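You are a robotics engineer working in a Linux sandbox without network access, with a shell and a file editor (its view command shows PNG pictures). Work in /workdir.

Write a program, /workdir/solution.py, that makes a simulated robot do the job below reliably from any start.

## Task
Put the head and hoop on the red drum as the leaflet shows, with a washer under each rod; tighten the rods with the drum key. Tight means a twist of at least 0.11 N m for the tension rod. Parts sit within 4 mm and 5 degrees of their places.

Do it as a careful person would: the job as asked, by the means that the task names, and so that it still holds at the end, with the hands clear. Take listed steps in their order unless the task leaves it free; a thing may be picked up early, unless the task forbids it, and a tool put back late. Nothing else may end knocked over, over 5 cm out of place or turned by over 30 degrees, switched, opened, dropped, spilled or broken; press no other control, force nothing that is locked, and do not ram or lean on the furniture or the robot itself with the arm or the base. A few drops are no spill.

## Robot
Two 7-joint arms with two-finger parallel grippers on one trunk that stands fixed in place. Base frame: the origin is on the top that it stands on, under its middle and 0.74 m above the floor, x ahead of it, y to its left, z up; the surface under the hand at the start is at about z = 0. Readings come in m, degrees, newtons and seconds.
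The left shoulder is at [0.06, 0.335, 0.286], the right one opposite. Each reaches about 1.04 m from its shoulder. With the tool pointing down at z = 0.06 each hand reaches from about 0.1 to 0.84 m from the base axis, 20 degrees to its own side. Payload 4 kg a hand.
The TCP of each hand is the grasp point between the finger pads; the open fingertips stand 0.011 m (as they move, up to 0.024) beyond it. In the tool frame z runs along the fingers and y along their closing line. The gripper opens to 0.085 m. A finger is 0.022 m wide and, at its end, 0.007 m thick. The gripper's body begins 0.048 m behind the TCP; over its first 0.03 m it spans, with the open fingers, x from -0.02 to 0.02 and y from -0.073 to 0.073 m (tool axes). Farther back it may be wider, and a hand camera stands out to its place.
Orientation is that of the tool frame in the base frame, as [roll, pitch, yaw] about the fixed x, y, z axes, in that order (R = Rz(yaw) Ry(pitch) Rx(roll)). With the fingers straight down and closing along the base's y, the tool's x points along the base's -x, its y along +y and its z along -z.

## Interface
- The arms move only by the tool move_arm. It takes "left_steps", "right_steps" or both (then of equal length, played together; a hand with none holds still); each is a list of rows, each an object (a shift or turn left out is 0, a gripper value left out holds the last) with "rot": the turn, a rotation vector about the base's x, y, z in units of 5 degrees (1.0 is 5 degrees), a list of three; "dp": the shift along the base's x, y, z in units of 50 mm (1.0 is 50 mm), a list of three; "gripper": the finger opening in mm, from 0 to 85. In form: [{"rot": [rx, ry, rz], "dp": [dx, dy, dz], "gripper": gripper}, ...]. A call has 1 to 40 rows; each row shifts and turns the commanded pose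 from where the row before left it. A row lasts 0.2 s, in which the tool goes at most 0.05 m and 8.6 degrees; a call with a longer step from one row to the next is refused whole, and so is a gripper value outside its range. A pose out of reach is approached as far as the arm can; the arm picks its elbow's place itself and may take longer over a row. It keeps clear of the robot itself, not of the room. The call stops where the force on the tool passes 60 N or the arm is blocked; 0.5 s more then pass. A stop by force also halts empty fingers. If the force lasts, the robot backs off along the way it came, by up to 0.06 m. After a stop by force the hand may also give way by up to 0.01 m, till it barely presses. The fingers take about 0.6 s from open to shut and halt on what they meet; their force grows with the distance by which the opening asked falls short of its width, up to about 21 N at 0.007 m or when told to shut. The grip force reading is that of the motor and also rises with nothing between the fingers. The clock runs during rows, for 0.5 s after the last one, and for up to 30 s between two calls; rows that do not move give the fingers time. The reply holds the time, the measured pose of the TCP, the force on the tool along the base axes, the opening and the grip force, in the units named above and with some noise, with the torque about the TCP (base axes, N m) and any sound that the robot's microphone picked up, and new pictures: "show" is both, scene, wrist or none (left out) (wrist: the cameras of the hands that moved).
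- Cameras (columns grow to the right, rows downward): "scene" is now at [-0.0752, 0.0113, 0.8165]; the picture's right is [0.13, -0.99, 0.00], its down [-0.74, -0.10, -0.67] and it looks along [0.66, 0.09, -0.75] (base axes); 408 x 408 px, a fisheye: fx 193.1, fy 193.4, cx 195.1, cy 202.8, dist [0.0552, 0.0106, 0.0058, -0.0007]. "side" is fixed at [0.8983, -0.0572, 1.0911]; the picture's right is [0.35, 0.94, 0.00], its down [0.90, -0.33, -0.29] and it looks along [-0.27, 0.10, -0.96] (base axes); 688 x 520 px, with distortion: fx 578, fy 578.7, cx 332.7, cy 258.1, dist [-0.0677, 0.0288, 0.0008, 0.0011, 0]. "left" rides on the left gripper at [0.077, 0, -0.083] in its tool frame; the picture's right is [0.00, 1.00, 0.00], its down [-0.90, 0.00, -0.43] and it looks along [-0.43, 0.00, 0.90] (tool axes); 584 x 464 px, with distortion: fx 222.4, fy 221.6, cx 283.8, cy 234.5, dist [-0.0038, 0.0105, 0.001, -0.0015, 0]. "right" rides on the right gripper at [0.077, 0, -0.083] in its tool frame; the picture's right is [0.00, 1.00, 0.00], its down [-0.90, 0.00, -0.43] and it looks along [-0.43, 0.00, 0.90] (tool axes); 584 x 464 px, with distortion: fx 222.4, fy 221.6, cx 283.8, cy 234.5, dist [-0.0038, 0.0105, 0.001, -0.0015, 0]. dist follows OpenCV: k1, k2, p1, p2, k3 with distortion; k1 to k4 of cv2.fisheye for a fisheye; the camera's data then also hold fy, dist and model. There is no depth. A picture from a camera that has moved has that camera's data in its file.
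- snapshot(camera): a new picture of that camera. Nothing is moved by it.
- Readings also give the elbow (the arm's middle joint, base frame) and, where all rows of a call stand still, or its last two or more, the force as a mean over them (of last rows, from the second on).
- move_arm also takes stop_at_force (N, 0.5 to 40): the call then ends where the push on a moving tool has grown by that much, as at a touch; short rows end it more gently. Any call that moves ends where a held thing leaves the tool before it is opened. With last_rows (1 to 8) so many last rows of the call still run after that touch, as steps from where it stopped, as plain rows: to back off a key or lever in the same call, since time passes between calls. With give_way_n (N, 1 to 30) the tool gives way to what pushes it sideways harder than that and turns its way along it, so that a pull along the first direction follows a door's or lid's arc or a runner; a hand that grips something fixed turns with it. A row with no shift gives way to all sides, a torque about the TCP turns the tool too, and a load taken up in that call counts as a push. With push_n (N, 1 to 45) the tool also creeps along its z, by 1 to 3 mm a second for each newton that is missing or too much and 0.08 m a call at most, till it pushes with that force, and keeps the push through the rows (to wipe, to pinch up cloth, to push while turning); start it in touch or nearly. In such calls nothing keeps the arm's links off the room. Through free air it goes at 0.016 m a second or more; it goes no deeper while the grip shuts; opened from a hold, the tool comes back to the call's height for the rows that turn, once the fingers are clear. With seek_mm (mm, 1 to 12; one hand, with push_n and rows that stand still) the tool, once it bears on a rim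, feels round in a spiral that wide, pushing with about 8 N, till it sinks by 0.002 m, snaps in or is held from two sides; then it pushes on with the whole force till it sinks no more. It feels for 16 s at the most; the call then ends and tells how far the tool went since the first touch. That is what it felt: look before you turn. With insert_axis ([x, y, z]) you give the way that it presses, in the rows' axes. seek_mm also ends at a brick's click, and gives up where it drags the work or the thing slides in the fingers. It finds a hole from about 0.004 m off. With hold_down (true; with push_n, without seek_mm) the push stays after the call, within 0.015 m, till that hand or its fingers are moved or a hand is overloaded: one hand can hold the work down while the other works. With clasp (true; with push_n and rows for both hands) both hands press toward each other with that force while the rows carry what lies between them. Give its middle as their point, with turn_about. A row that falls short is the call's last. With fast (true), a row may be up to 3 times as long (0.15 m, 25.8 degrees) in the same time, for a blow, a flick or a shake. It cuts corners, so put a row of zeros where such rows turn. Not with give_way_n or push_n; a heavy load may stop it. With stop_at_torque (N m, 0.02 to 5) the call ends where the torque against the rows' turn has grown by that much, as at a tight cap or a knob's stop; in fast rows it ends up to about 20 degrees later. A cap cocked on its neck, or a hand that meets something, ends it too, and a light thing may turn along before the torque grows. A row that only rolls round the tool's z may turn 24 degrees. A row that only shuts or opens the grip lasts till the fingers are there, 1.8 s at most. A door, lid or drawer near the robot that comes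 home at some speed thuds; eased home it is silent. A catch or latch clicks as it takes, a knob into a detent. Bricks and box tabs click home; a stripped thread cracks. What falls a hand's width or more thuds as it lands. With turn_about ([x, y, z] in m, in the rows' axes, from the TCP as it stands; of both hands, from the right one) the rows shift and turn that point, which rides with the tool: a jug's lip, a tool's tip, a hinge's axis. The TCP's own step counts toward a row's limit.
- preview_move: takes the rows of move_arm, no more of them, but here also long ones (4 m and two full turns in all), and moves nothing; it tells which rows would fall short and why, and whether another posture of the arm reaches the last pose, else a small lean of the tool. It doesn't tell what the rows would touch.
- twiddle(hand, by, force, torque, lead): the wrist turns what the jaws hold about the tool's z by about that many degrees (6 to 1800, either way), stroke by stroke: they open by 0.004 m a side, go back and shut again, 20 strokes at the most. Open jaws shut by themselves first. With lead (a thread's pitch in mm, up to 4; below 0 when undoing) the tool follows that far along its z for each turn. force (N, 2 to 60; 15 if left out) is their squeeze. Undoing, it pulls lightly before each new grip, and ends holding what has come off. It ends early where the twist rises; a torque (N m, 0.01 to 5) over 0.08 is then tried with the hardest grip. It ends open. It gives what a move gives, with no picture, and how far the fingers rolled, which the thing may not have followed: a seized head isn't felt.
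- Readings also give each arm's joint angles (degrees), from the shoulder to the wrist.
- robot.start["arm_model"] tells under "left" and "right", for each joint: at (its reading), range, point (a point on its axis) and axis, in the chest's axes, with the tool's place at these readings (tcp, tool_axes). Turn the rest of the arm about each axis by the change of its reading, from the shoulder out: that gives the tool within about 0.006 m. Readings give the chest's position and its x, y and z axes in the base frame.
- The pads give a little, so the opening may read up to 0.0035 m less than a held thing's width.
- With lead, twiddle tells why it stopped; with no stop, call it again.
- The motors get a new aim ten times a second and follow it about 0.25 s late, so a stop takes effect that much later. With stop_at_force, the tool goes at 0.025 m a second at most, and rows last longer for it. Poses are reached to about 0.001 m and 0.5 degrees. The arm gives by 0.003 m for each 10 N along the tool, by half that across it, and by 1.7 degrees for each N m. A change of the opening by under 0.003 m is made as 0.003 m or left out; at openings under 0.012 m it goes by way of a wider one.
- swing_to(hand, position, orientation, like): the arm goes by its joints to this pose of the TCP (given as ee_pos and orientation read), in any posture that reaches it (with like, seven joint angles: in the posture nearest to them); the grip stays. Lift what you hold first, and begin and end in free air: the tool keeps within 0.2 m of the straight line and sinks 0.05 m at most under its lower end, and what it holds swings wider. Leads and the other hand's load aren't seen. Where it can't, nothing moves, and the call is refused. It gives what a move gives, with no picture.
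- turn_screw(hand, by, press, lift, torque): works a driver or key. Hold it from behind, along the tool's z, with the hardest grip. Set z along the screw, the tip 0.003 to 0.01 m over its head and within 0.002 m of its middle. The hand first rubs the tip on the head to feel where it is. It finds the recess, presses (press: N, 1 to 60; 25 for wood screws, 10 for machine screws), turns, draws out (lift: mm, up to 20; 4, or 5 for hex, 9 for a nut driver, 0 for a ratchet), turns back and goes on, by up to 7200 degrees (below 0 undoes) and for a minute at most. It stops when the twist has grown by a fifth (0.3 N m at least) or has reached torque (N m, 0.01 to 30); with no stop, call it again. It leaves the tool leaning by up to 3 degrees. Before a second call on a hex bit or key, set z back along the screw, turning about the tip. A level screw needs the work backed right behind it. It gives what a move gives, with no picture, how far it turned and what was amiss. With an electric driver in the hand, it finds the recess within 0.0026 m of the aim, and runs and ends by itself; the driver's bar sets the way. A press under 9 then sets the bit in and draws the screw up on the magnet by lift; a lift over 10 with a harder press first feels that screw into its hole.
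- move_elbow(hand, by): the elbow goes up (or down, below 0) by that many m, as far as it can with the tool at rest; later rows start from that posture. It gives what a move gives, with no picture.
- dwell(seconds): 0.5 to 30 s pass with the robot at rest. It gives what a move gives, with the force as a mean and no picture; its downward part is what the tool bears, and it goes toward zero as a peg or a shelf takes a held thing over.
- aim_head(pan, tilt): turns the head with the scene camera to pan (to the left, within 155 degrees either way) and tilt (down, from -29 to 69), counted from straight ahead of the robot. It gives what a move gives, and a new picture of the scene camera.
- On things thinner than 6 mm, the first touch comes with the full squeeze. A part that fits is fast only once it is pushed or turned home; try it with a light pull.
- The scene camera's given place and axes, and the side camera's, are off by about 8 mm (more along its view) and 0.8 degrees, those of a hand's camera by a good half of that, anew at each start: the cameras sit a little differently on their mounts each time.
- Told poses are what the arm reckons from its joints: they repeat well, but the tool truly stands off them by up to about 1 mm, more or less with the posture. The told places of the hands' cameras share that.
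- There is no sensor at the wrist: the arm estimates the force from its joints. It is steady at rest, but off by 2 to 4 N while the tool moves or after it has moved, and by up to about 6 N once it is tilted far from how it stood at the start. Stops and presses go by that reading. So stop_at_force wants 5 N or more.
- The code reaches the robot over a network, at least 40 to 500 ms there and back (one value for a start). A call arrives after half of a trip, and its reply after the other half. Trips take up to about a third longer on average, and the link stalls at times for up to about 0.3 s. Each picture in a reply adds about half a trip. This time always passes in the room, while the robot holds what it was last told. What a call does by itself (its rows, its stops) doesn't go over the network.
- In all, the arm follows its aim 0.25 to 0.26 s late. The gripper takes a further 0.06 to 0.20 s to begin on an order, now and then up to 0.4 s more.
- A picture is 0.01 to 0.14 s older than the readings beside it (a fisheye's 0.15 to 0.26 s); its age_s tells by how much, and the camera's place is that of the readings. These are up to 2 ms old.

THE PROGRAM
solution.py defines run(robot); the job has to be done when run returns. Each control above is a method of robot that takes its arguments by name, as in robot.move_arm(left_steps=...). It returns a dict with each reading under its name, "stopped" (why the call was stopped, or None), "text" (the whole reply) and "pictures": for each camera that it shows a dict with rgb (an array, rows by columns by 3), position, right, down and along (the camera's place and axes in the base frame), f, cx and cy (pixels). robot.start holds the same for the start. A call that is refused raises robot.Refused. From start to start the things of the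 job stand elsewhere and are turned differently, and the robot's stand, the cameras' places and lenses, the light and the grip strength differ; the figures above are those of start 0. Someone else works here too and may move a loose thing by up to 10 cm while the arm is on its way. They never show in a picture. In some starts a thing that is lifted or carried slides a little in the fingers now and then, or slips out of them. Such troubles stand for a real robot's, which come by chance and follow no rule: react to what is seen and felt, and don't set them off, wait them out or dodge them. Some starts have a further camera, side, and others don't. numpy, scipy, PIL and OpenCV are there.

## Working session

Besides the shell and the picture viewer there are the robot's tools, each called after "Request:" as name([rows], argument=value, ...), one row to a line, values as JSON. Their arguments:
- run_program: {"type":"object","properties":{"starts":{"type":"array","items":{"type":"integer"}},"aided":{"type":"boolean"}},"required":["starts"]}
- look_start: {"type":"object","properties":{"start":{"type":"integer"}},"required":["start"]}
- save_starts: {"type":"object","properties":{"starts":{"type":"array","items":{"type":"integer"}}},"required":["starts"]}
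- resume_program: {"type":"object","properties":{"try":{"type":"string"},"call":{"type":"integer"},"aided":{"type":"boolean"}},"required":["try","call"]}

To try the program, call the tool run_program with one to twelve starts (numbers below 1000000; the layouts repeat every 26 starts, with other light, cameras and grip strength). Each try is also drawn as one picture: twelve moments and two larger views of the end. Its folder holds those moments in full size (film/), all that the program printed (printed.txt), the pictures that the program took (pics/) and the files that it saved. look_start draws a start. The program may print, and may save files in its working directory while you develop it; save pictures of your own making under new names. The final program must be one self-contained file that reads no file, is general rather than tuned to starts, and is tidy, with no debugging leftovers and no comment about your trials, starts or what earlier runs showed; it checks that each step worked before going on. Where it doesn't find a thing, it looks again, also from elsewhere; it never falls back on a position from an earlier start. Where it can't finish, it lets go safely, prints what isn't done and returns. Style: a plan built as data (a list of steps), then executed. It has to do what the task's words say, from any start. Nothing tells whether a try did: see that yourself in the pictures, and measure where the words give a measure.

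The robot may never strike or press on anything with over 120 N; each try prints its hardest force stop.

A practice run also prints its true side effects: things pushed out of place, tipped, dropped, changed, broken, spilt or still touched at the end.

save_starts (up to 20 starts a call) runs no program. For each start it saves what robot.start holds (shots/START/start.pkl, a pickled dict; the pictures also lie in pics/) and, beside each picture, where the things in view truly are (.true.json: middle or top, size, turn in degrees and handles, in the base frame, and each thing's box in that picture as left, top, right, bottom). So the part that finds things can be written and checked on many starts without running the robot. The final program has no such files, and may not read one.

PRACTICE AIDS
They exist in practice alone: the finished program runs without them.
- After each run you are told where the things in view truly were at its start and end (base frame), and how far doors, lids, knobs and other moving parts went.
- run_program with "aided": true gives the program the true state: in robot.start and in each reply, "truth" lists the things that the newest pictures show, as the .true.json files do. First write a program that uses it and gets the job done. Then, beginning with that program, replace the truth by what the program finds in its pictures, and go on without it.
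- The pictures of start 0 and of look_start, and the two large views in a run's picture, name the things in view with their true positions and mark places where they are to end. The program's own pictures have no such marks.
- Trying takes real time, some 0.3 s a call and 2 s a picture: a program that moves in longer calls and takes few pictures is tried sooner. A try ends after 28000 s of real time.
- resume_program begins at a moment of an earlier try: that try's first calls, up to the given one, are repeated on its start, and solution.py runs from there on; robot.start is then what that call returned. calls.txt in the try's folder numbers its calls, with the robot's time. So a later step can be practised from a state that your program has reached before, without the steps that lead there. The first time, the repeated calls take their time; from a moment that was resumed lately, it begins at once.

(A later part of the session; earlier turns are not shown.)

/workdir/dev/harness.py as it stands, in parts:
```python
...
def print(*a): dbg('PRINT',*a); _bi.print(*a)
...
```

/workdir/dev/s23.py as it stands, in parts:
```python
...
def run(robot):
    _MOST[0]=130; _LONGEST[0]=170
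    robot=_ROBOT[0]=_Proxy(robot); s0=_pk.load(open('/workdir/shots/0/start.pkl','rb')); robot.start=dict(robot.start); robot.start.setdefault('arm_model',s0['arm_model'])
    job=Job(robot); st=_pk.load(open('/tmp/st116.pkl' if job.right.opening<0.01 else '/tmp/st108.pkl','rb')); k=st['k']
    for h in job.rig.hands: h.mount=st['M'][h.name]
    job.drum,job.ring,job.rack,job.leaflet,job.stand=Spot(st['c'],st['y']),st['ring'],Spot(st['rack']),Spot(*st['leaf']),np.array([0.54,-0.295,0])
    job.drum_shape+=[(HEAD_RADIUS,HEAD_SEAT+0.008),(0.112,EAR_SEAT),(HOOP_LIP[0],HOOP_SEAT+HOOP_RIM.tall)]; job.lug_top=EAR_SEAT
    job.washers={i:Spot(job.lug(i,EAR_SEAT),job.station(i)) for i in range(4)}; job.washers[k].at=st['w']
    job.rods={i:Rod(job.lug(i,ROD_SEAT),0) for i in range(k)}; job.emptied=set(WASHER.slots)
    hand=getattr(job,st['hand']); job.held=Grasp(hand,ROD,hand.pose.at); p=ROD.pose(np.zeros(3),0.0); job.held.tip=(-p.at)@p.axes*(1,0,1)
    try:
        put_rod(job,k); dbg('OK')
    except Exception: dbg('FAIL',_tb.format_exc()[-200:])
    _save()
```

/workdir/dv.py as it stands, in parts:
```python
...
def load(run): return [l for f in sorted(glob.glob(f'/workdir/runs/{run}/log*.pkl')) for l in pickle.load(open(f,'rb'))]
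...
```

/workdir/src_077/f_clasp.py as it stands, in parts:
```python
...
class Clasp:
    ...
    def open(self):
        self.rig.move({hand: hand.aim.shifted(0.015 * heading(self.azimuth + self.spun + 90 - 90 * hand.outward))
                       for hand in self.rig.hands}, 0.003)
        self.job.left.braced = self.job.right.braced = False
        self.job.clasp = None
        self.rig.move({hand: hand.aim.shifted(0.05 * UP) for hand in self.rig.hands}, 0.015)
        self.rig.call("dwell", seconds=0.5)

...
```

```bash
cd /workdir; sed -i 's/_MOST\[0\]=130; _LONGEST\[0\]=170/_MOST[0]=70; _LONGEST[0]=_time.time()-_T0+80/' dev/s23.py; ./mk.sh dev/harness.py dev/s23.py; cat runs/077_start116/printed.txt; cat runs/077_start108/printed.txt; cat src/y_plan.py; grep -n "def seat_hoop" -A32 src/f_clasp.py; grep -n "def inspect_hoop" -A25 src/*.py
```

```text
put rod 1 into its lug: a rod does not go into its lug
put rod 1 into its lug: a rod does not go into its lug
put rod 1 into its lug: a rod does not go into its lug
put rod 1 into its lug: a rod does not go into its lug
put rod 1 into its lug: a rod does not go into its lug
put rod 1 into its lug: a rod does not go into its lug
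Not done: put rod 1 into its lug; put rod 2 into its lug; put rod 3 into its lug; put rod 4 into its lug; run rod 1 down; run rod 2 down; run rod 3 down; run rod 4 down; tighten rod 4; tighten rod 2; tighten rod 1; tighten rod 3; put the key back; move the hands clear
put rod 4 into its lug: the rod did not go in
put rod 4 into its lug: the rod did not go in
put rod 4 into its lug: the rod is no longer in the fingers
put rod 4 into its lug: the drum's lugs were not found
put rod 4 into its lug: the drum's lugs were not found
put rod 4 into its lug: the drum's lugs were not found
Not done: put rod 4 into its lug; run rod 1 down; run rod 2 down; run rod 3 down; run rod 4 down; tighten rod 4; tighten rod 2; tighten rod 1; tighten rod 3; put the key back; move the hands clear


# ---------------------------------------------------------------- the plan

def unwind_arms(job):
    for hand in job.rig.hands:
        hand.unwind()


def clear_hands(job):
    for hand in job.rig.hands:
        hand.park()


TRIES, CROSSWISE = 6, (3, 1, 0, 2)
PLAN = [
    ("ready the arms", unwind_arms),
    ("find the head", locate_head),
    ("measure the right camera", measure_right_camera),
    ("find the leaflet and the rack", locate_furnishings),
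    ("put the head on the shell", fit_head),
    ("measure the left camera", measure_left_camera),
    ("put the hoop on the head", fit_hoop_on),
    *((f"put washer {k + 1} on its ear", put_washer, k) for k in range(4)),
    *((f"put rod {k + 1} into its lug", put_rod, k) for k in range(4)),
    *((f"run rod {k + 1} down", run_down, k) for k in range(4)),
    *((f"tighten rod {k + 1}", tighten, k) for k in CROSSWISE),
    ("put the key back", return_key),
    ("move the hands clear", clear_hands),
]
249:def seat_hoop(job, hand, hoop):
250-    """Slide a hoop that has caught on the head's edge off it, with shut fingers against its wall; give where it lies."""
251-    for beyond in (0.001, 0.0025):
252-        if is_down(hoop):
253-            break
254-        high = bearing(hoop.tilt) + 90
255-        wall = job.ring + 0.008 * UP + HOOP_INNER_TOP[0] * heading(high)
256-        touch = pose_with(np.array([FINGER_HALF, 0.0, fingertip(0.0)]), wall, tool_axes(high))
257-        inside = touch.shifted(-0.012 * heading(high))
258-        job.alone(hand).travel(inside, CRUISE, 0.0)
259-        hand.feel(touch.shifted(beyond * heading(high)), 8.0)
260-        hand.move(inside, 0.004)
261-        hoop = inspect_hoop(job, hand)
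262-    return hoop
263-
264-
265-def fit_hoop_on(job):
266-    hoop = locate_hoop(job)
267-    for tolerance in (0.003, 0.0035, 0.0045):
268-        hoop = set_hoop(job, hoop)
269-        hoop = seat_hoop(job, job.on_side(job.ring + 0.1 * heading(bearing(hoop.tilt) + 90)), hoop)
270-        off = max(norm(level(hoop.at) + LUG_CIRCLE * heading(hoop.yaw + 90 * k) - job.lug(k)) for k in range(4))
271-        if off < tolerance and is_down(hoop):
272-            job.drum_shape += [(0.112, EAR_SEAT), (HOOP_LIP[0], HOOP_SEAT + HOOP_RIM.tall)]
273-            job.lug_top = EAR_SEAT
274-            return
275-    raise Trouble("the hoop does not sit on the head")
src/f_clasp.py:241:def inspect_hoop(job, hand):
src/f_clasp.py-242-    return hoop_on_drum(job, views_of_drum(job, [job.alone(hand).look_from(pose) for pose in across(job.ring, hand)]))
src/f_clasp.py-243-
src/f_clasp.py-244-
src/f_clasp.py-245-def is_down(hoop):
src/f_clasp.py-246-    return hoop.at[2] < HOOP_LOOSE + CAUGHT_LIFT / 2
src/f_clasp.py-247-
src/f_clasp.py-248-
src/f_clasp.py-249-def seat_hoop(job, hand, hoop):
src/f_clasp.py-250-    """Slide a hoop that has caught on the head's edge off it, with shut fingers against its wall; give where it lies."""
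src/f_clasp.py-251-    for beyond in (0.001, 0.0025):
src/f_clasp.py-252-        if is_down(hoop):
src/f_clasp.py-253-            break
src/f_clasp.py-254-        high = bearing(hoop.tilt) + 90
src/f_clasp.py-255-        wall = job.ring + 0.008 * UP + HOOP_INNER_TOP[0] * heading(high)
src/f_clasp.py-256-        touch = pose_with(np.array([FINGER_HALF, 0.0, fingertip(0.0)]), wall, tool_axes(high))
src/f_clasp.py-257-        inside = touch.shifted(-0.012 * heading(high))
src/f_clasp.py-258-        job.alone(hand).travel(inside, CRUISE, 0.0)
src/f_clasp.py-259-        hand.feel(touch.shifted(beyond * heading(high)), 8.0)
src/f_clasp.py-260-        hand.move(inside, 0.004)
src/f_clasp.py-261-        hoop = inspect_hoop(job, hand)
src/f_clasp.py-262-    return hoop
src/f_clasp.py-263-
src/f_clasp.py-264-
src/f_clasp.py-265-def fit_hoop_on(job):
src/f_clasp.py-266-    hoop = locate_hoop(job)
```

Request:
resume_program(try="077_start116", call=193, aided=true)

```text
start 116: the program ran to its end; ended at 402 s after 20 calls; force stops 0; side effects: none; picture: runs/080_start116/film.png
truly, at the start (base frame, m): drum shell middle [0.516, -0.043, 0.05], turned 109.0 degrees; drum head middle [0.56, -0.295, 0.069], turned 90.0 degrees; drum hoop middle [0.525, 0.253, 0.015], turned -172.0 degrees; sleeved washer middle [0.694, -0.17, 0.033], turned 90.0 degrees; sleeved washer middle [0.694, -0.132, 0.033], turned 90.0 degrees; sleeved washer middle [0.694, -0.094, 0.033], turned 90.0 degrees; sleeved washer middle [0.694, -0.056, 0.033], turned 90.0 degrees; tension rod middle [0.694, -0.018, 0.03], turned 90.0 degrees; tension rod middle [0.694, 0.02, 0.03], turned 90.0 degrees; tension rod middle [0.694, 0.058, 0.03], turned 90.0 degrees; tension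 rod middle [0.694, 0.096, 0.03], turned 90.0 degrees; leaflet middle [0.207, -0.041, 0.133], turned 95.0 degrees; drum key middle [0.694, 0.145, 0.05], turned -180.0 degrees; yellow patch lead middle [0.415, 0.532, 0.004]; yellow patch plug middle [0.276, 0.508, 0.008], turned -90.0 degrees
truly, at the end (base frame, m): drum shell middle [0.516, -0.042, 0.05], turned 109.0 degrees; drum head middle [0.517, -0.042, 0.093], turned 90.0 degrees; drum hoop middle [0.516, -0.042, 0.098], turned -162.0 degrees; sleeved washer middle [0.57, 0.068, 0.097], turned 154.0 degrees; sleeved washer middle [0.462, -0.151, 0.097], turned -26.0 degrees; sleeved washer middle [0.625, -0.097, 0.097], turned 64.0 degrees; tension rod middle [0.569, 0.068, 0.09], turned 153.0 degrees; tension rod middle [0.694, 0.02, 0.03], turned 90.0 degrees; tension rod middle [0.694, 0.058, 0.03], turned 90.0 degrees; tension rod middle [0.694, 0.096, 0.03], turned 90.0 degrees; drum key middle [0.694, 0.145, 0.05], turned -180.0 degrees; yellow patch lead middle [0.415, 0.532, 0.004]; yellow patch plug middle [0.276, 0.508, 0.008], turned -90.0 degrees; yellow patch plug middle [0.276, 0.556, 0.008], turned -90.0 degrees; green patch lead middle [0.415, 0.625, 0.004]; green patch plug middle [0.276, 0.601, 0.008], turned -90.0 degrees
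```

```bash
cd /workdir; cat runs/080_start116/out.txt | cut -c1-330
```

```text
  #1 t=376.3 5 r [562.0, 44.3, 203.6] [-179.9, -9.9, 63.6] F[-0.1, 0.3, 0.1] Tz-0.02 w5.2 q7=12.6 
  #2 view 0 right
  #3 t=378.1 3 r [571.8, 63.8, 203.5] [-179.9, -9.9, 63.6] F[0.8, -0.5, -0.4] Tz-0.03 w5.2 q7=12.7 
  #4 view 1 right
   = washer_on_ear [571.4, 66.4, 94.0] d(rad,tan)=[1.3, 1.0] match 0.59 view 1
  #5 t=380.1 4 r [570.7, 65.1, 185.4] [-179.9, -9.9, 63.6] F[1.5, -0.1, 0.6] Tz0.04 w5.2 q7=12.1 
  #6 t=384.7 19 r [570.8, 65.3, 150.1] [-179.9, -9.9, 63.6] F[0.5, 0.5, -0.4] Tz0.03 w5.2 q7=11.3 
LOWER foot [571.2, 66.4, 73.2]
   TRUE shell [0.516, -0.043, 0.05] y109.0 t0; hoop [0.516, -0.043, 0.098] y-162.0 t0; washer [0.572, 0.065, 0.097] y153.0 t0; rod [0.571, 0.065, 0.103] y154.0 t0;
  #8 t=386.4 3 r [570.6, 65.2, 145.2] [-179.9, -9.9, 63.6] F[1.8, 0.5, 0.6] Tz0.09 w5.2 q7=11.2 
  #9 t=387.8 3 r [570.6, 66.8, 146.5] [-179.9, -9.9, 63.6] F[1.6, -0.7, -0.6] Tz0.14 w5.2 q7=11.2 
  #10 t=389.1 3 r [570.3, 65.7, 146.2] [-179.9, -9.9, 63.6] F[1.2, -0.2, -0.8] Tz0.02 w5.2 q7=11.2 
  #11 t=391.1 6 r [569.7, 66.2, 137.1] [-179.9, -10.1, 63.7] F[0.6, 0.4, 4.7] Tz0.05 w5.6 q7=10.9 
  #12 t=392.4 3 r [571.0, 66.1, 137.1] [-179.8, -10.0, 63.7] F[-0.5, 0.9, 5.0] Tz-0.02 w5.6 q7=11.2 
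  #13 t=393.8 3 r [568.9, 68.1, 136.7] [-180.0, -10.1, 63.7] F[1.4, 1.7, 3.5] Tz0.0 w5.2 q7=10.7 
  #14 t=394.8 1 r [569.0, 68.0, 136.7] [-179.9, -10.1, 63.7] F[0.5, 3.1, 2.3] Tz0.01 w5.2 q7=10.1 
  #15 t=396.2 3 r [569.1, 68.0, 136.7] [-179.7, -10.1, 63.8] F[-2.3, 3.6, 3.0] Tz-0.01 w5.2 q7=10.3 
  #16 t=397.6 3 r [569.0, 68.1, 136.7] [-179.9, -10.1, 63.6] F[0.8, 1.8, 2.9] Tz0.0 w5.2 q7=10.0 
  #17 t=398.6 1 r [569.0, 68.0, 136.7] [-179.9, -10.1, 63.7] F[0.1, 3.1, 2.8] Tz0.0 w5.2 q7=10.1 
THREAD True [[570.8, 66.9, 94.0], 63587.5, [0.0, 0.0, 0.0]] foot [569.5, 69.3, 59.9]
   TRUE shell [0.516, -0.042, 0.05] y109.0 t0; hoop [0.516, -0.042, 0.098] y-162.0 t0; washer [0.57, 0.068, 0.097] y153.0 t0; rod [0.569, 0.068, 0.09] y153.0 t0;
  #19 t=400.5 1 r [568.9, 68.0, 136.5] [-179.9, -10.1, 63.7] F[0.7, 1.0, -0.2] Tz0.01 w15.9 q7=10.1 
  #20 t=401.9 3 r [569.7, 65.9, 165.4] [-179.9, -10.2, 63.7] F[0.9, 0.3, -1.7] Tz-0.02 w15.9 q7=11.1 
OK
```

```bash
cd /workdir; sed -n 185,262p runs/077_start116/calls.txt | cut -c1-260; ls runs/077_start116; grep -n "def feel" -A22 src/c_rig.py; grep -n "def settle" -A22 src/c_rig.py
```

```text
185 360.2 s move_arm
186 360.4 s snapshot
187 362.1 s move_arm
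188 363.5 s move_arm
189 364.9 s move_arm
190 366.4 s move_arm
191 367.8 s move_arm
192 370.2 s move_arm
193 374.5 s move_arm
194 374.8 s snapshot
195 376.3 s move_arm
196 376.5 s snapshot
197 379.1 s move_arm
198 380.6 s move_arm
199 385.1 s move_arm
200 386.7 s move_arm
201 388.6 s move_arm
202 390.0 s move_arm
203 391.3 s move_arm
204 392.3 s move_arm
205 393.6 s move_arm
206 395.0 s move_arm
207 396.0 s move_arm
208 398.1 s move_arm
209 399.5 s move_arm
210 400.8 s move_arm
211 402.8 s move_arm
212 404.1 s move_arm
213 405.5 s move_arm
214 406.4 s move_arm
215 407.9 s move_arm
216 409.3 s move_arm
217 411.0 s move_arm
218 412.3 s move_arm
219 413.9 s move_arm
220 415.2 s move_arm
221 416.6 s move_arm
222 418.5 s move_arm
223 419.9 s move_arm
224 421.2 s move_arm
225 422.2 s move_arm
226 423.6 s move_arm
227 424.9 s move_arm
228 425.9 s move_arm
229 427.0 s move_arm
230 428.6 s move_arm
231 430.7 s move_arm
232 432.0 s move_arm
233 434.0 s move_arm
234 435.3 s move_arm
235 436.7 s move_arm
236 437.6 s move_arm
237 439.0 s move_arm
238 440.4 s move_arm
239 441.3 s move_arm
240 442.5 s move_arm
241 444.0 s move_arm
242 445.6 s move_arm
243 447.0 s move_arm
244 448.9 s move_arm
245 450.3 s move_arm
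246 451.7 s move_arm
247 452.6 s move_arm
248 454.0 s move_arm
249 455.3 s move_arm
250 456.3 s move_arm
251 457.5 s move_arm
252 459.0 s move_arm
253 460.4 s move_arm
254 461.7 s move_arm
255 463.7 s move_arm
256 465.1 s move_arm
257 466.4 s move_arm
258 467.4 s move_arm
259 468.7 s move_arm
260 470.1 s move_arm
261 471.0 s move_arm
262 472.2 s move_arm
calls.txt
film
film.png
pics
printed.txt
solution.py
195:    def feel(self, goal, force=6.0, step=0.002):
196-        """Go gently toward a pose; tell whether something was touched."""
197-        return bool(self.move(goal, step, stop_at_force=force))
198-
199-    def grip(self, opening):
200-        self.rig.play({self: [self.aim]}, opening)
201-        return self.opening
202-
203-    def look(self):
204-        picture = self.rig.robot.snapshot(camera=self.name)["pictures"][self.name]
205-        return View(picture, self.pose, self.opening, self.mount)
206-
207-    def look_from(self, pose, height=CRUISE, opening=None):
208-        self.travel(pose, height, opening)
209-        return self.look()
210-
211-    def park(self):
212-        goal = Pose(np.array([0.45, 0.42 * self.outward, 0.28]), tool_axes(0.0))
213-        if norm(self.aim.at - goal.at) > 0.01:
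214-            self.travel(goal, CRUISE)
215-
216-    def unwind(self):
217-        """Swing an arm whose shoulder is turned far round into the usual posture."""
185:    def settle(self, goal, tip, within=0.0005):
186-        """Bring a point of the tool to its place by the readings; a small hop each time frees the joints."""
187-        for _ in range(3):
188-            error = goal.point(tip) - self.pose.point(tip)
189-            if norm(error[:2]) < within and abs(error[2]) < 0.001:
190-                break
191-            aim = Pose(self.aim.at + (error if norm(error) > 0.002 else 0.6 * error), goal.axes)
192-            hop = aim.shifted(0.002 * UP)
193-            self.rig.play({self: between(self.aim, hop, 0.01, 4.0) + [hop, aim]})
194-
195-    def feel(self, goal, force=6.0, step=0.002):
196-        """Go gently toward a pose; tell whether something was touched."""
197-        return bool(self.move(goal, step, stop_at_force=force))
198-
199-    def grip(self, opening):
200-        self.rig.play({self: [self.aim]}, opening)
201-        return self.opening
202-
203-    def look(self):
204-        picture = self.rig.robot.snapshot(camera=self.name)["pictures"][self.name]
205-        return View(picture, self.pose, self.opening, self.mount)
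206-
207-    def look_from(self, pose, height=CRUISE, opening=None):
```

```bash
cd /workdir; cat src/a_base.py | sed -n 1,90p; cat src/e_job.py
```

```text
"""Assemble the red drum: head, hoop, four washers, four rods, then tighten with the key.

Lengths are in metres and angles in degrees, in the robot's base frame. Everything is
found with the two hand cameras, by fitting outlines of the parts to the pictures.
"""
from dataclasses import dataclass
from itertools import product

import cv2
import numpy as np
from scipy.ndimage import gaussian_filter1d
from scipy.optimize import least_squares, minimize
from scipy.spatial.transform import Rotation

UP = np.array([0.0, 0.0, 1.0])

# The robot.
CAMERA_AT, CAMERA_PITCH = np.array([0.077, 0.0, -0.083]), 25.5
FINGER_HALF, WIDE_OPEN = 0.011, 0.085
WRIST, REACH, FOLDED, WRIST_END = 0.309, 0.729, 0.25, 170.0
CRUISE, USUAL_POSTURE = 0.21, [-35, 20, -30, 80, 10, 80, 0]

# Shapes of the parts. A (radius, height) pair is a circular edge, measured from the part's foot.
SHELL_RIM = ((0.1000, 0.0965), (0.0918, 0.0965))
SHELL_RADIUS, SHELL_TOP = 0.100, 0.100
LUG_CIRCLE, LUG_TOP, LUG_RADIUS, LUG_MOUTH = 0.122, 0.063, 0.0082, 0.0038
HEAD_RING, HEAD_LINE, HEAD_TALL, HEAD_RADIUS = 0.0327, 0.0013, 0.0175, 0.1085
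STAND_RADIUS, HEAD_ON_STAND, HEAD_SEAT, HOOP_SEAT, HOOP_LOOSE = 0.050, 0.060, 0.084, 0.083, 0.0847
HOOP_LIP, CAUGHT_LIFT, CAUGHT_TILT = (0.1092, 0.0283), 0.005, 2.8
HOOP_INNER_TOP, HOOP_INNER_FOOT = (0.1040, 0.0262), (0.1040, 0.0080)
EAR_TOP, EAR_HOLE, EAR_ROUND = 0.0110, 0.0050, 0.0100
LEAFLET_FACE = np.array([(0.0, -0.21, 0.0), (0.0, 0.21, 0.0), (-0.135, 0.21, 0.265), (-0.135, -0.21, 0.265)])
RACK_TOP, RACK_HALF, RACK_ENDS, RACK_PITCH, KEY_SLOT = 0.030, 0.018, (-0.02, 0.34), 0.038, 0.315
WASHER_RADIUS, WASHER_TALL, WASHER_BORE, WASHER_SLEEVE = 0.0071, 0.008, 0.0030, (0.0037, -0.003)
ROD_LONG, ROD_SQUARE, ROD_COLLAR, ROD_SEAT, ROD_PITCH = 0.060, 0.0051, (0.00545, 0.051), 0.060, 0.00106
KEY_TALL, KEY_WING, KEY_SOCKET = 0.040, (0.046, 0.007, 0.015), 0.008
EAR_SEAT, SKIN = HOOP_SEAT + EAR_TOP, HEAD_SEAT + HEAD_TALL


class Trouble(Exception):
    """A step did not come out as it should."""


# ---------------------------------------------------------------- geometry

def heading(angle):
    """Level unit vector(s) at this angle from the base's x."""
    a = np.radians(angle)
    return np.stack([np.cos(a), np.sin(a), np.zeros_like(a)], -1)


def bearing(vector):
    return float(np.degrees(np.arctan2(vector[1], vector[0])))


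def wrap(angle, period=360.0):
    return (angle + period / 2) % period - period / 2


def norm(vector):
    return float(np.linalg.norm(vector))


def level(point, z=0.0):
    return np.array([point[0], point[1], z])


def turn(rotvec):
    return Rotation.from_rotvec(rotvec, degrees=True).as_matrix()


def rotvec(matrix):
    return Rotation.from_matrix(matrix).as_rotvec(degrees=True)


def tool_axes(camera_side, lean=0.0, toward=0.0):
    """Fingers down, the camera on the side `camera_side`, the wrist leaning `toward` a heading."""
    return turn(lean * heading(toward + 90)) @ turn(camera_side * UP) @ np.diag([1.0, -1.0, -1.0])


def side_and_lean(axes):
    """The camera's side and the lean (a level rotation vector) of tool axes."""
    across = np.cross(-UP, axes[:, 2])
    lean = across / max(norm(across), 1e-9) * np.degrees(np.arctan2(norm(across), -axes[2, 2]))
    return bearing(turn(-lean) @ axes[:, 0]), lean


@dataclass
class Pose:
    """Place and axes of a tool."""


# ---------------------------------------------------------------- what is known of the workplace

class Job:
    """The robot and what it has found out so far."""

    def __init__(self, robot):
        self.rig = Rig(robot)
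        self.left, self.right = self.rig.hands
        self.leaflet = self.rack = self.stand = self.drum = self.head = None
        self.ring = None  # the middle of the ring on the head, once the head is on the shell
        self.clasp = self.held = self.pinch = None
        self.drum_shape = [(SHELL_RADIUS, SHELL_TOP)]
        self.lug_top = LUG_TOP
        self.washers, self.rods = {}, {}
        self.emptied = set()  # the places in the rack from which a part has been lifted
        self.pinched_in_vain = []  # the places where the fingers felt for a loose part and shut on nothing
        self.key, self.key_on, self.key_flip = None, None, 0.0

    def station(self, index):
        """Heading of a lug from the drum's middle."""
        return self.drum.yaw + 90 * index

    def lug(self, index, z=0.0):
        return level(self.drum.at, z) + LUG_CIRCLE * heading(self.station(index))

    def slot(self, along):
        """A place on the rack's middle line, measured from the first washer."""
        return self.rack.at + along * heading(self.rack.yaw + 90)

    def posts(self, drum=True):
        """Upright cylinders (foot, radius, top) that enclose the stand, the rack and the drum."""
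        posts = [(self.stand, STAND_RADIUS, HEAD_ON_STAND + HEAD_TALL)]
        posts += [(self.slot(along), RACK_HALF + 0.0015, RACK_TOP) for along in np.arange(*RACK_ENDS, 0.015)]
        posts += [(self.slot(RACK_PITCH * k), WASHER_RADIUS, RACK_TOP + WASHER_TALL) for k in range(len(self.washers) + 1, 4)]
        posts += [(self.slot(RACK_PITCH * k), ROD_COLLAR[0], ROD_LONG) for k in range(4 + len(self.rods), 8)]
        posts += [(self.slot(KEY_SLOT), KEY_WING[0] / 2, RACK_TOP + KEY_TALL)]
        if drum:
            posts += [(self.drum.at, radius, top) for radius, top in self.drum_shape]
            posts += [(self.lug(k), 0.013, ROD_SEAT + ROD_LONG if k in self.rods else self.lug_top) for k in range(4)]
        return posts

    @property
    def leaflet_face(self):
        return self.leaflet.put(np.hstack([LEAFLET_FACE, LEAFLET_FACE]))[:, :3]

    def gaps(self, points, drum=True):
        """The distance of each point from the things that must not be bumped."""
        face = self.leaflet_face
        width, slope = face[1] - face[0], face[3] - face[0]
        depth = 0.1 * np.cross(width, slope) / norm(width) / norm(slope)
        return np.min([from_box(points, face.mean(0) - depth / 2, np.array([width, slope, depth])),
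                       *(from_post(points, *post) for post in self.posts(drum))], 0)

    def alone(self, hand):
        """This hand, with the other one out of its way."""
        for other in self.rig.hands:
            if other is not hand:
                other.park()
        return hand

    def on_side(self, point):
        return self.left if point[1] > 0 else self.right

    def nearest(self, pose):
        return max(self.rig.hands, key=lambda hand: hand.spare_reach(pose))


def seek(hand, stations, finder, what):
    """Look from one station after another until the finder has a result."""
    views = []
    for pose in stations:
        views.append(hand.look_from(pose, min(pose.at[2], 0.3)))
        found = finder(views[-2:])
        if found is not None:
            return found
    raise Trouble(f"{what} was not found")


def overviews(hand, first_y):
    """High viewpoints over the workplace, beginning near a given side of it."""
    ys = sorted((-0.22, 0.0, 0.22), key=lambda y: abs(y - first_y))
    return [viewpoint((x, y, z), side * -hand.outward) for x, z, side in ((0.46, 0.44, 20), (0.42, 0.46, 75))
            for y in ys if y * hand.outward > -0.1]


def above(centre, hand, z, count=3):
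    """Viewpoints straight over a round thing, with the fingers on different sides."""
    away = bearing(centre - hand.shoulder)
    return [viewpoint(level(centre, z) - 0.015 * heading(away + a), away + a) for a in (35, -45, 0)[:count]]


def around(centre, hand):
    """Viewpoints over the drum's edge, from which its lugs show beside the head."""
    away = bearing(centre - hand.shoulder)
    return [viewpoint(level(centre, 0.32) + 0.11 * heading(away + a), away + a / 3) for a in (90, 180, -90)]


def across(ring, hand):
    """Viewpoints that look slantwise across the drum from two sides, so that heights show."""
    away = bearing(ring - hand.shoulder)
    return [viewpoint(ring + 0.17 * UP + 0.06 * heading(away + a), away + a, CAMERA_PITCH) for a in (70, -70)]


def calibrate(hand, ring):
    """Measure how the camera sits on its hand by turning it over the head's ring; give the ring's middle."""
    away = bearing(ring - hand.shoulder)
    stations = [(100, 0.10, 0.0), (0, 0.10, 0.0), (-100, 0.10, 0.0), (-100, 0.045, 0.0), (0, 0.045, 0.0),
                (0, 0.07, -0.06), (100, 0.045, 0.0), (100, 0.07, -0.06), (100, 0.07, 0.03)]
    views = [hand.look_from(Pose(ring + up * UP + out * heading(away + a), tool_axes(away + a)), CRUISE if k == 0 else 0.0, WIDE_OPEN)
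             for k, (a, up, out) in enumerate(stations)]
    hand.mount, ring = solve_mount(views, ring)
    return ring


def locate_head(job):
    def on_stand(views):
        return find_head(views[-1], HEAD_ON_STAND)
    job.head = Spot(level(seek(job.alone(job.right), overviews(job.right, -0.22), on_stand, "the head"), HEAD_ON_STAND))


def measure_right_camera(job):
    job.head.at = calibrate(job.alone(job.right), job.head.at + HEAD_TALL * UP) - HEAD_TALL * UP
    job.stand = level(job.head.at)


def locate_furnishings(job):
    hand = job.alone(job.right)
    stations = [viewpoint(eye, side) for eye, side in (((0.42, -0.16, 0.46), 80), ((0.42, 0.10, 0.46), 70),
                                                       ((0.50, 0.0, 0.44), 20), ((0.38, -0.05, 0.46), 100))]

    def both(views):
        found = (find_leaflet(views), find_rack(views), find_shell(views)) if len(views) > 1 else (None,)
        return None if any(thing is None for thing in found) else found
    job.leaflet, job.rack, shell = seek(hand, stations, both, "the leaflet, the rack or the shell")
    job.drum = Spot(shell)


def locate_shell(job):
    """The bare shell and its lugs, from straight above; if it is no longer there, look for it."""
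    hand = job.alone(job.right)
    for _ in range(3):
        views = [hand.look_from(pose, CRUISE, WIDE_OPEN) for pose in above(job.drum.at, hand, 0.335, 2)]
        centre = find_shell(views, (job.drum.at, 0.016))
        yaw = None if centre is None else find_lugs(views, centre)
        if yaw is not None:
            job.drum, job.ring = Spot(centre, yaw), level(centre, SKIN)
            return
        job.drum = Spot(seek(hand, overviews(hand, 0.0), find_shell, "the shell"))
    raise Trouble("the shell's lugs were not found")


def locate_drum(job, hand):
    """The drum with the head on it, looked for anew; what stands on it has moved with it."""
    ring = seek(hand, overviews(hand, job.drum.at[1]), lambda views: find_head(views[-1], HEAD_SEAT, (job.drum.at, 0.16)), "the drum")
    views = [hand.look_from(pose, CRUISE) for pose in above(ring, hand, 0.335, 2)]
    rings = [found for view in views if (found := find_ring(view, level(ring, job.ring[2]))) is not None]
    if not rings:
        raise Trouble("the drum is no longer where it was")
    centre, yaws = level(np.mean(rings, 0)), job.drum.yaw + np.arange(-45, 45, 0.5)
    if norm(centre - level(job.ring)) < 0.003:
        return
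    if job.lug_top == EAR_SEAT:
        yaw = find_ears(views, Spot(centre + HOOP_SEAT * UP), yaws, 0.06)
    else:
        yaw = find_lugs(views + [hand.look_from(pose, CRUISE) for pose in around(centre, hand)], centre, job.drum_shape, yaws)
    if yaw is None:
        raise Trouble("the drum's lugs were not found")
    for part in [*job.washers.values(), *job.rods.values(), *filter(None, [job.key])]:
        part.at, part.yaw = centre + turn((yaw - job.drum.yaw) * UP) @ (part.at - job.drum.at), part.yaw + yaw - job.drum.yaw
    job.drum, job.ring = Spot(centre, yaw), level(centre, job.ring[2])
```

```bash
cd /workdir; cat rp.py; python3 -c "
import pickle,glob
for f in sorted(glob.glob('/tmp/077_start*.pkl')):
    d=pickle.load(open(f,'rb')); print(f,type(d), list(d) if isinstance(d,dict) else len(d))
"; ls /tmp/*.py | tail -20; ls -t *.py | head -12; ls runs/077_start116/pics | tr '\n' ' ' | cut -c1-1500; grep -n "def find_lugs" -B14 -A22 src/d_find.py; grep -n "^def post" -A12 src/*.py; nproc
```

```text
from dv import *
import json
from PIL import Image
p=np.radians(CAMERA_PITCH)
CAM=np.array([[0,1,0],[-np.cos(p),0,-np.sin(p)],[-np.sin(p),0,np.cos(p)]]).T
def pv(run,n,opening=0.085,mount=None):
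    f=glob.glob(f'/workdir/runs/{run}/pics/{n:03d}_*.json')[0]; j=json.load(open(f))
    j['rgb']=np.array(Image.open(f[:-4]+'png').convert('RGB')); j.setdefault('f',j.get('fx'))
    R=Rotation.from_matrix(np.array([j['right'],j['down'],j['along']]).T).as_matrix(); axes=R@CAM.T
    return View(j,Pose(np.array(j['position'])-axes@CAMERA_AT,axes),opening,np.zeros(6) if mount is None else mount)
def nums(run,cam): return sorted(int(f.split('/')[-1][:3]) for f in glob.glob(f'/workdir/runs/{run}/pics/*_{cam}.png'))[1:]
/tmp/077_start108.pkl <class 'tuple'> 5
/tmp/077_start116.pkl <class 'tuple'> 5
/tmp/a.py
/tmp/e1.py
/tmp/e2.py
/tmp/i_lost_old.py
solution.py
final_077.py
rp3.py
rp2.py
rp.py
cand_077.py
tw5.py
tx4.py
dx.py
tx3.py
tx2.py
tx1.py
000_left.json 000_left.png 000_right.json 000_right.png 000_scene.json 000_scene.png 000_side.json 000_side.png 005_right.json 005_right.png 008_right.json 008_right.png 010_right.json 010_right.png 013_right.json 013_right.png 015_right.json 015_right.png 018_right.json 018_right.png 020_right.json 020_right.png 023_right.json 023_right.png 025_right.json 025_right.png 027_right.json 027_right.png 030_right.json 030_right.png 032_right.json 032_right.png 035_right.json 035_right.png 037_right.json 037_right.png 042_right.json 042_right.png 060_right.json 060_right.png 062_right.json 062_right.png 068_right.json 068_right.png 072_left.json 072_left.png 075_left.json 075_left.png 077_left.json 077_left.png 079_left.json 079_left.png 082_left.json 082_left.png 084_left.json 084_left.png 086_left.json 086_left.png 089_left.json 089_left.png 091_left.json 091_left.png 094_left.json 094_left.png 096_left.json 096_left.png 099_left.json 099_left.png 103_left.json 103_left.png 104_right.json 104_right.png 118_left.json 118_left.png 119_right.json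 119_right.png 121_left.json 121_left.png 122_right.json 122_right.png 124_left.json 124_left.png 125_right.json 125_right.png 131_left.json 131_left.png 132_right.json 132_right.png 136_right.json 136_right.png 143_right.json 143_right.png 145_right.json 145_right.png 151_right.json 151_right.png 154_right.json 154_right.png 162_right.json 162_right.png 164_right.json 164_right.png 172_right.json 172_right.png 175_right.json 175_right.png 1
102-    return find_round(views, SHELL, grid(*region, 0.004), wooden, 0.3)
103-
104-
105-def find_turn(views, spot, outline, discs, yaws):
106-    """The turn, among `yaws`, at which four like outlines round a centre meet edges; also the match."""
107-    four = np.vstack([placed(outline, np.zeros(3), 90 * k) for k in range(4)])
108-
109-    def model(values, view):
110-        return unhidden(placed(four, spot.at, values[0], spot.tilt), view.eye, spot.at, discs)
111-    scores = [sum(view.edges(model([yaw], view), 1.0).sum() for view in views) for yaw in yaws]
112-    (yaw,), match = fit(views, model, [yaws[int(np.argmax(scores))]], [0.4], (0.7,))
113-    return yaw, match
114-
115-
116:def find_lugs(views, centre, discs=((SHELL_RADIUS, SHELL_TOP - 0.003),), yaws=np.arange(0, 90, 0.5)):
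117-    yaw, match = find_turn(views, Spot(level(centre)), LUG, discs, yaws)
118-    return yaw if match > 0.2 else None
119-
120-
121-def fit_hoop(views, guess, blurs=(1.5, 0.7)):
122-    """A hoop's place and tilt, from near a guess; also the match."""
123-    values, match = fit(views, lambda values, view: placed(HOOP, values[:3], 0.0, values[3:]),
124-                        np.r_[guess.at, guess.tilt], (0.001, 0.001, 0.001, 0.5, 0.5), blurs)
125-    return Spot(values[:3], guess.yaw, tuple(values[3:])), match
126-
127-
128-def refit_hoop(views, guess, reach, slant):
129-    """The hoop, up to `reach` from a guess and tilted by up to `slant` more; None if it is not there."""
130-    origins = np.vstack([grid(guess.at, reach, 0.003, guess.at[2] + lift) for lift in (-0.005, 0.0, 0.005)])
131-    tilts = grid(guess.tilt, slant, 4.0)[:, :2]
132-    guesses = [Spot(search(views, placed(HOOP[::3], np.zeros(3), 0.0, tilt), origins, 2.5)[0], guess.yaw, tilt) for tilt in tilts]
133-    guesses.sort(key=lambda spot: -agreement(views, lambda view: spot.put(HOOP), 2.5))
134-    hoop, match = max((fit_hoop(views, spot, (2.5, 1.5, 0.7)) for spot in guesses[:3]), key=lambda pair: pair[1])
135-    return hoop if match > 0.5 else None
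136-
137-
138-def resting_hoop(views, guess):
src/a_base.py:137:def post(eye, radius, low, high):
src/a_base.py-138-    """The edges of an upright cylinder, as seen from `eye`."""
src/a_base.py-139-    toward = bearing(eye)
src/a_base.py-140-    sides = [segment(foot + low * UP, foot + high * UP, int((high - low) / 0.0015))
src/a_base.py-141-             for foot in radius * heading(toward + np.array([90, -90]))]
src/a_base.py-142-    return np.vstack([arc(radius, high, 28), arc(radius, low, 14, toward - 90, toward + 90), *sides])
src/a_base.py-143-
src/a_base.py-144-
src/a_base.py-145-def block(eye, size, top, rounding):
src/a_base.py-146-    """The silhouette of an upright box with rounded edges, as seen from `eye`."""
src/a_base.py-147-    half, centre, edges = np.diag(np.array(size) / 2 - rounding), (top - size[2] / 2) * UP, []
src/a_base.py-148-    for k, s, t in product(range(3), (1, -1), (1, -1)):
src/a_base.py-149-        along, a, b = half[k], s * half[k - 1], t * half[k - 2]
2
```

Request:
resume_program(try="077_start108", call=248, aided=true)

```text
start 108: the program ran to its end; ended at 481 s after 30 calls; force stops 0; side effects: tom rod3 is still touched; picture: runs/081_start108/film.png
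truly, at the start (base frame, m): drum shell middle [0.458, -0.027, 0.05], turned -130.0 degrees; drum head middle [0.51, -0.295, 0.069], turned 90.0 degrees; drum hoop middle [0.539, 0.334, 0.015], turned -98.0 degrees; sleeved washer middle [0.644, -0.17, 0.033], turned 90.0 degrees; sleeved washer middle [0.644, -0.132, 0.033], turned 90.0 degrees; sleeved washer middle [0.644, -0.094, 0.033], turned 90.0 degrees; sleeved washer middle [0.644, -0.056, 0.033], turned 90.0 degrees; tension rod middle [0.644, -0.018, 0.03], turned 90.0 degrees; tension rod middle [0.644, 0.02, 0.03], turned 90.0 degrees; tension rod middle [0.644, 0.058, 0.03], turned 90.0 degrees; tension rod middle [0.644, 0.096, 0.03], turned 90.0 degrees; drum key middle [0.644, 0.145, 0.05], turned -180.0 degrees; leaflet middle [0.188, 0.048, 0.133], turned 85.0 degrees
truly, at the end (base frame, m): drum shell middle [0.458, -0.028, 0.05], turned -130.0 degrees; drum head middle [0.457, -0.028, 0.093], turned 92.0 degrees; drum hoop middle [0.457, -0.028, 0.098], turned -130.0 degrees; sleeved washer middle [0.579, -0.017, 0.097], turned 102.0 degrees; sleeved washer middle [0.336, -0.039, 0.097], turned -85.0 degrees; sleeved washer middle [0.469, -0.15, 0.1], turned -153.0 degrees; tension rod middle [0.58, -0.017, 0.09], turned 96.0 degrees; tension rod middle [0.337, -0.039, 0.09], turned -85.0 degrees; tension rod middle [0.467, -0.144, 0.132], turned 5.0 degrees; microphone barrel middle [0.29, -0.63, 0.052], turned -90.0 degrees; leaflet middle [0.188, 0.048, 0.133], turned 85.0 degrees; microphone body middle [0.32, -0.73, 0.024], turned -90.0 degrees
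```

```bash
cd /workdir; cp final_077.py solution.py; cat runs/081_start108/out.txt | cut -c1-300; cat rp2.py; cat rp3.py; grep -n "^LUG\b\|^LUG =" -A3 src/*.py
```

```text
  #1 t=450.2 3 l [465.4, -125.4, 204.5] [-179.9, -9.7, -84.7] F[-0.4, 0.2, -1.6] Tz-0.01 w5.3 q7=13.7 
  #2 view 0 left
  #3 t=451.6 3 l [467.0, -148.1, 204.3] [179.9, -9.7, -84.8] F[-0.6, 0.3, -2.3] Tz0.03 w5.3 q7=14.1 
  #4 view 1 left
   = washer_on_ear [467.4, -149.3, 94.0] d(rad,tan)=[0.7, 0.2] match 0.51 view 1
  #5 t=453.2 4 l [467.7, -147.7, 186.1] [179.9, -9.7, -84.8] F[-0.8, 0.1, 0.7] Tz0.14 w5.3 q7=13.1 
  #6 t=454.4 3 l [467.6, -147.7, 185.8] [179.9, -9.7, -84.8] F[-0.6, 0.6, 0.0] Tz0.14 w5.3 q7=13.1 
  #7 t=455.6 3 l [466.6, -149.3, 185.8] [179.9, -9.7, -84.8] F[-0.6, 1.2, -0.2] Tz0.06 w5.3 q7=13.0 
  #8 t=457.9 19 l [467.7, -149.0, 176.9] [179.9, -9.7, -84.7] F[-0.5, 0.0, -0.7] Tz0.14 w5.3 q7=12.9 >> stopped in row 9 (left hand): the force on the tool changed by as much as was asked; the commanded pose now li
LOWER foot [467.6, -149.9, 100.0]
   TRUE shell [0.458, -0.028, 0.05] y-130.0 t0; hoop [0.457, -0.028, 0.098] y-130.0 t0; washer [0.468, -0.148, 0.099] y-71.0 t29; rod [0.468, -0.15, 0.13] y5.0 t1;
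  #10 t=458.9 1 l [466.8, -149.5, 184.1] [179.9, -9.7, -84.8] F[-0.9, 1.5, -3.2] Tz0.04 w5.3 q7=13.1 
  #11 t=460.0 3 l [467.9, -150.1, 185.8] [179.9, -10.1, -84.8] F[-0.8, 0.0, 0.1] Tz0.11 w5.3 q7=13.3 
  #12 t=462.2 19 l [468.3, -149.7, 176.9] [179.9, -10.2, -84.8] F[-0.9, -1.1, 1.6] Tz0.05 w5.3 q7=13.1 >> stopped in row 8 (left hand): the force on the tool changed by as much as was asked; the commanded pose now li
LOWER foot [468.3, -151.3, 100.1]
   TRUE shell [0.458, -0.028, 0.05] y-130.0 t0; hoop [0.457, -0.028, 0.098] y-130.0 t0; washer [0.469, -0.148, 0.099] y-73.0 t29; rod [0.468, -0.151, 0.13] y5.0 t2;
  #14 t=463.1 1 l [468.1, -149.4, 183.7] [179.9, -10.1, -84.8] F[-0.7, -0.3, -1.1] Tz-0.02 w5.3 q7=13.4 
  #15 t=464.3 3 l [467.6, -146.6, 185.7] [179.9, -9.7, -84.7] F[-1.2, 1.0, 0.0] Tz0.09 w5.3 q7=13.4 
  #16 t=466.0 19 l [467.5, -147.0, 182.7] [180.0, -9.8, -84.7] F[-1.4, 0.4, 0.3] Tz0.11 w5.3 q7=13.3 >> stopped in row 6 (left hand): the force on the tool changed by as much as was asked; the commanded pose now li
LOWER foot [467.6, -148.0, 105.8]
   TRUE shell [0.458, -0.028, 0.05] y-130.0 t0; hoop [0.457, -0.028, 0.098] y-130.0 t0; washer [0.469, -0.148, 0.099] y-72.0 t20; rod [0.467, -0.147, 0.135] y5.0 t2;
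  #18 t=467.0 1 l [466.8, -146.1, 189.6] [-180.0, -9.7, -84.7] F[-1.8, -1.0, -3.2] Tz0.0 w5.3 q7=13.5 
  #19 t=468.2 3 l [468.5, -152.6, 186.1] [180.0, -10.2, -84.7] F[-1.2, 0.1, -2.6] Tz0.09 w5.3 q7=13.6 
  #20 t=469.4 3 l [467.0, -151.9, 184.9] [180.0, -10.2, -84.7] F[-0.1, 0.3, -2.3] Tz0.06 w5.3 q7=13.4 
  #21 t=470.5 3 l [467.6, -151.6, 186.6] [180.0, -10.2, -84.7] F[-0.3, 0.6, -2.7] Tz0.02 w5.3 q7=13.5 
  #22 t=472.5 19 l [468.0, -152.5, 179.5] [179.9, -10.2, -84.7] F[-1.4, 0.2, -1.4] Tz0.08 w5.3 q7=13.4 >> stopped in row 7 (left hand): the force on the tool changed by as much as was asked; the commanded pose now li
LOWER foot [468.0, -154.1, 102.7]
   TRUE shell [0.458, -0.028, 0.05] y-130.0 t0; hoop [0.457, -0.028, 0.098] y-130.0 t0; washer [0.469, -0.149, 0.1] y-69.0 t30; rod [0.468, -0.153, 0.132] y5.0 t2;
  #24 t=473.5 1 l [468.1, -152.0, 186.6] [180.0, -10.2, -84.7] F[-1.4, 0.2, -3.1] Tz-0.05 w5.3 q7=13.7 
  #25 t=474.6 3 l [466.7, -143.6, 185.7] [-180.0, -9.8, -85.2] F[-1.5, -0.5, 0.1] Tz0.14 w5.3 q7=14.1 
  #26 t=475.8 3 l [467.3, -144.6, 185.6] [-179.9, -9.8, -85.2] F[-1.7, 0.1, -0.7] Tz0.13 w5.3 q7=14.2 
  #27 t=477.0 3 l [466.3, -144.0, 185.6] [180.0, -9.7, -85.2] F[-1.8, 0.9, -1.3] Tz0.06 w5.3 q7=14.1 
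  #28 t=479.9 19 l [466.7, -144.5, 171.7] [-180.0, -9.8, -85.2] F[-2.0, 0.8, 0.1] Tz0.17 w5.3 q7=13.8 >> stopped in row 11 (left hand): the force on the tool changed by as much as was asked; the commanded pose now l
LOWER foot [466.8, -145.5, 94.8]
   TRUE shell [0.458, -0.028, 0.05] y-130.0 t0; hoop [0.457, -0.028, 0.098] y-130.0 t0; washer [0.469, -0.151, 0.1] y-146.0 t87; rod [0.466, -0.144, 0.124] y5.0 t3;
  #30 t=480.8 1 l [467.0, -143.8, 178.8] [-179.9, -9.8, -85.2] F[-1.9, 1.7, -3.5] Tz0.05 w5.3 q7=14.1 
FAIL ^^^^^^^^^^^^^^^^^^^^^^^^^^^^^^^^^^^^^^^^^^^^^^^^^^^^^^^^^
  File "solution.py", line 1324, in insert
    raise Trouble(f"the {self.part.name} did not go in")
<run_path>.Trouble: the rod did not go in

from rp import *
import sys
class J: pass
def rep(run,shell,left,hoopv,guess):
    R=nums(run,'right'); L=nums(run,'left')
    ring0=find_head(pv(run,R[0]),HEAD_ON_STAND); ring0=level(ring0,HEAD_ON_STAND+HEAD_TALL)
    mr,_=solve_mount([pv(run,n) for n in R[1:10]],ring0)
    vs=[pv(run,n,mount=mr) for n in shell]; c=find_shell(vs,(np.array(guess),0.016))
    y,m=find_turn(vs,Spot(level(c)),LUG,((SHELL_RADIUS, SHELL_TOP - 0.003),),np.arange(0,90,0.5))
    print(run,'shell',mm(c),'lugs',y,m)
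    ml,ring=solve_mount([pv(run,n) for n in L[:9]],level(c,SKIN)); print('ring',mm(ring))
    job=J(); job.ring=ring; job.drum=Spot(c,y); M={'left':ml,'right':mr}
    for k,(a,b) in enumerate(hoopv):
        views=views_of_drum(job,[pv(run,a,0.04,ml),pv(run,b,0.04,mr)])
        last=k==len(hoopv)-1
        h=resting_hoop(views,level(c,HOOP_LOOSE)) if last else refit_hoop(views,Spot(level(c,views[0].pose.at[2]-0.04)),0.006,8.0)
        if h is None: print(a,'none'); continue
        print(a,mm(h.at),np.round(h.tilt,1),'ears',find_turn(views,h,EAR,[(HOOP_LIP[0], h.at[2] + HOOP_LIP[1])],y+np.arange(-8,8.1,0.5)),[np.round(find_turn([v],h,EAR,[(HOOP_LIP[0], h.at[2] + HOOP_LIP[1])],y+np.arange(-8,8.1,0.5)),2).tolist() for v in views])
    pickle.dump((M,c,y,ring,h.at),open(f'/tmp/{run}.pkl','wb'))
if sys.argv[1]=='116': rep('077_start116',(35,37),None,((118,119),(121,122),(124,125),(131,132)),(0.516,-0.043,0))
else: rep('077_start108',(35,37),None,((113,114),(116,117),(123,124)),(0.458,-0.027,0))
from rp import *
for run,pic,k,hand in (('077_start116',229,0,'right'),('077_start108',289,3,'left')):
    M,c,y,ring,_=pickle.load(open(f'/tmp/{run}.pkl','rb'))
    allp=sorted(nums(run,'left')+nums(run,'right')); snaps=[int(l.split()[0]) for l in open(f'runs/{run}/calls.txt') if 'snapshot' in l]
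    print(run,len(allp),len(snaps),'call',snaps[allp.index(pic)])
    vs=[pv(run,n,mount=M['right']) for n in (30,32)]
    st=dict(M=M,c=c,y=y,ring=ring,rack=find_rack(vs).at,k=k,hand=hand)
    lf=find_leaflet(vs); st['leaf']=(lf.at,lf.yaw)
    seat=Spot(level(c,EAR_SEAT)+LUG_CIRCLE*heading(y+90*k),y+90*k)
    n,cam=(216,'left') if k==0 else (278,'right')
    w,m=best_place([pv(run,n,0.04,M[cam])],washer_on_ear,seat,0.006); st['w']=w.at
    views=[pv(run,n,0.0053,M[hand]) for n in (pic,pic+2)]
    w2,m2=best_place(views,washer_on_ear,w,0.004)
    print(' lug',mm(seat.at),'washer',mm(w.at),m,'survey',mm(w2.at),m2,[mm(best_place([v],washer_on_ear,w,0.004)[0].at) for v in views])
    pickle.dump(st,open(f'/tmp/st{run[-3:]}.pkl','wb'))
src/d_find.py:9:LUG = np.vstack([arc(radius, LUG_TOP, count, centre=(LUG_CIRCLE, 0.0)) for radius, count in ((LUG_RADIUS, 24), (LUG_MOUTH, 16))])
src/d_find.py-10-EAR = np.vstack([arc(EAR_HOLE, EAR_TOP, 20, centre=(LUG_CIRCLE, 0.0)),
src/d_find.py-11-                 arc(EAR_ROUND, EAR_TOP, 14, -60, 60, (LUG_CIRCLE, 0.0)),
src/d_find.py-12-                 *(segment((0.1280, 0.0087 * s, EAR_TOP), (0.1130, 0.0180 * s, EAR_TOP), 10) for s in (1, -1))])
```

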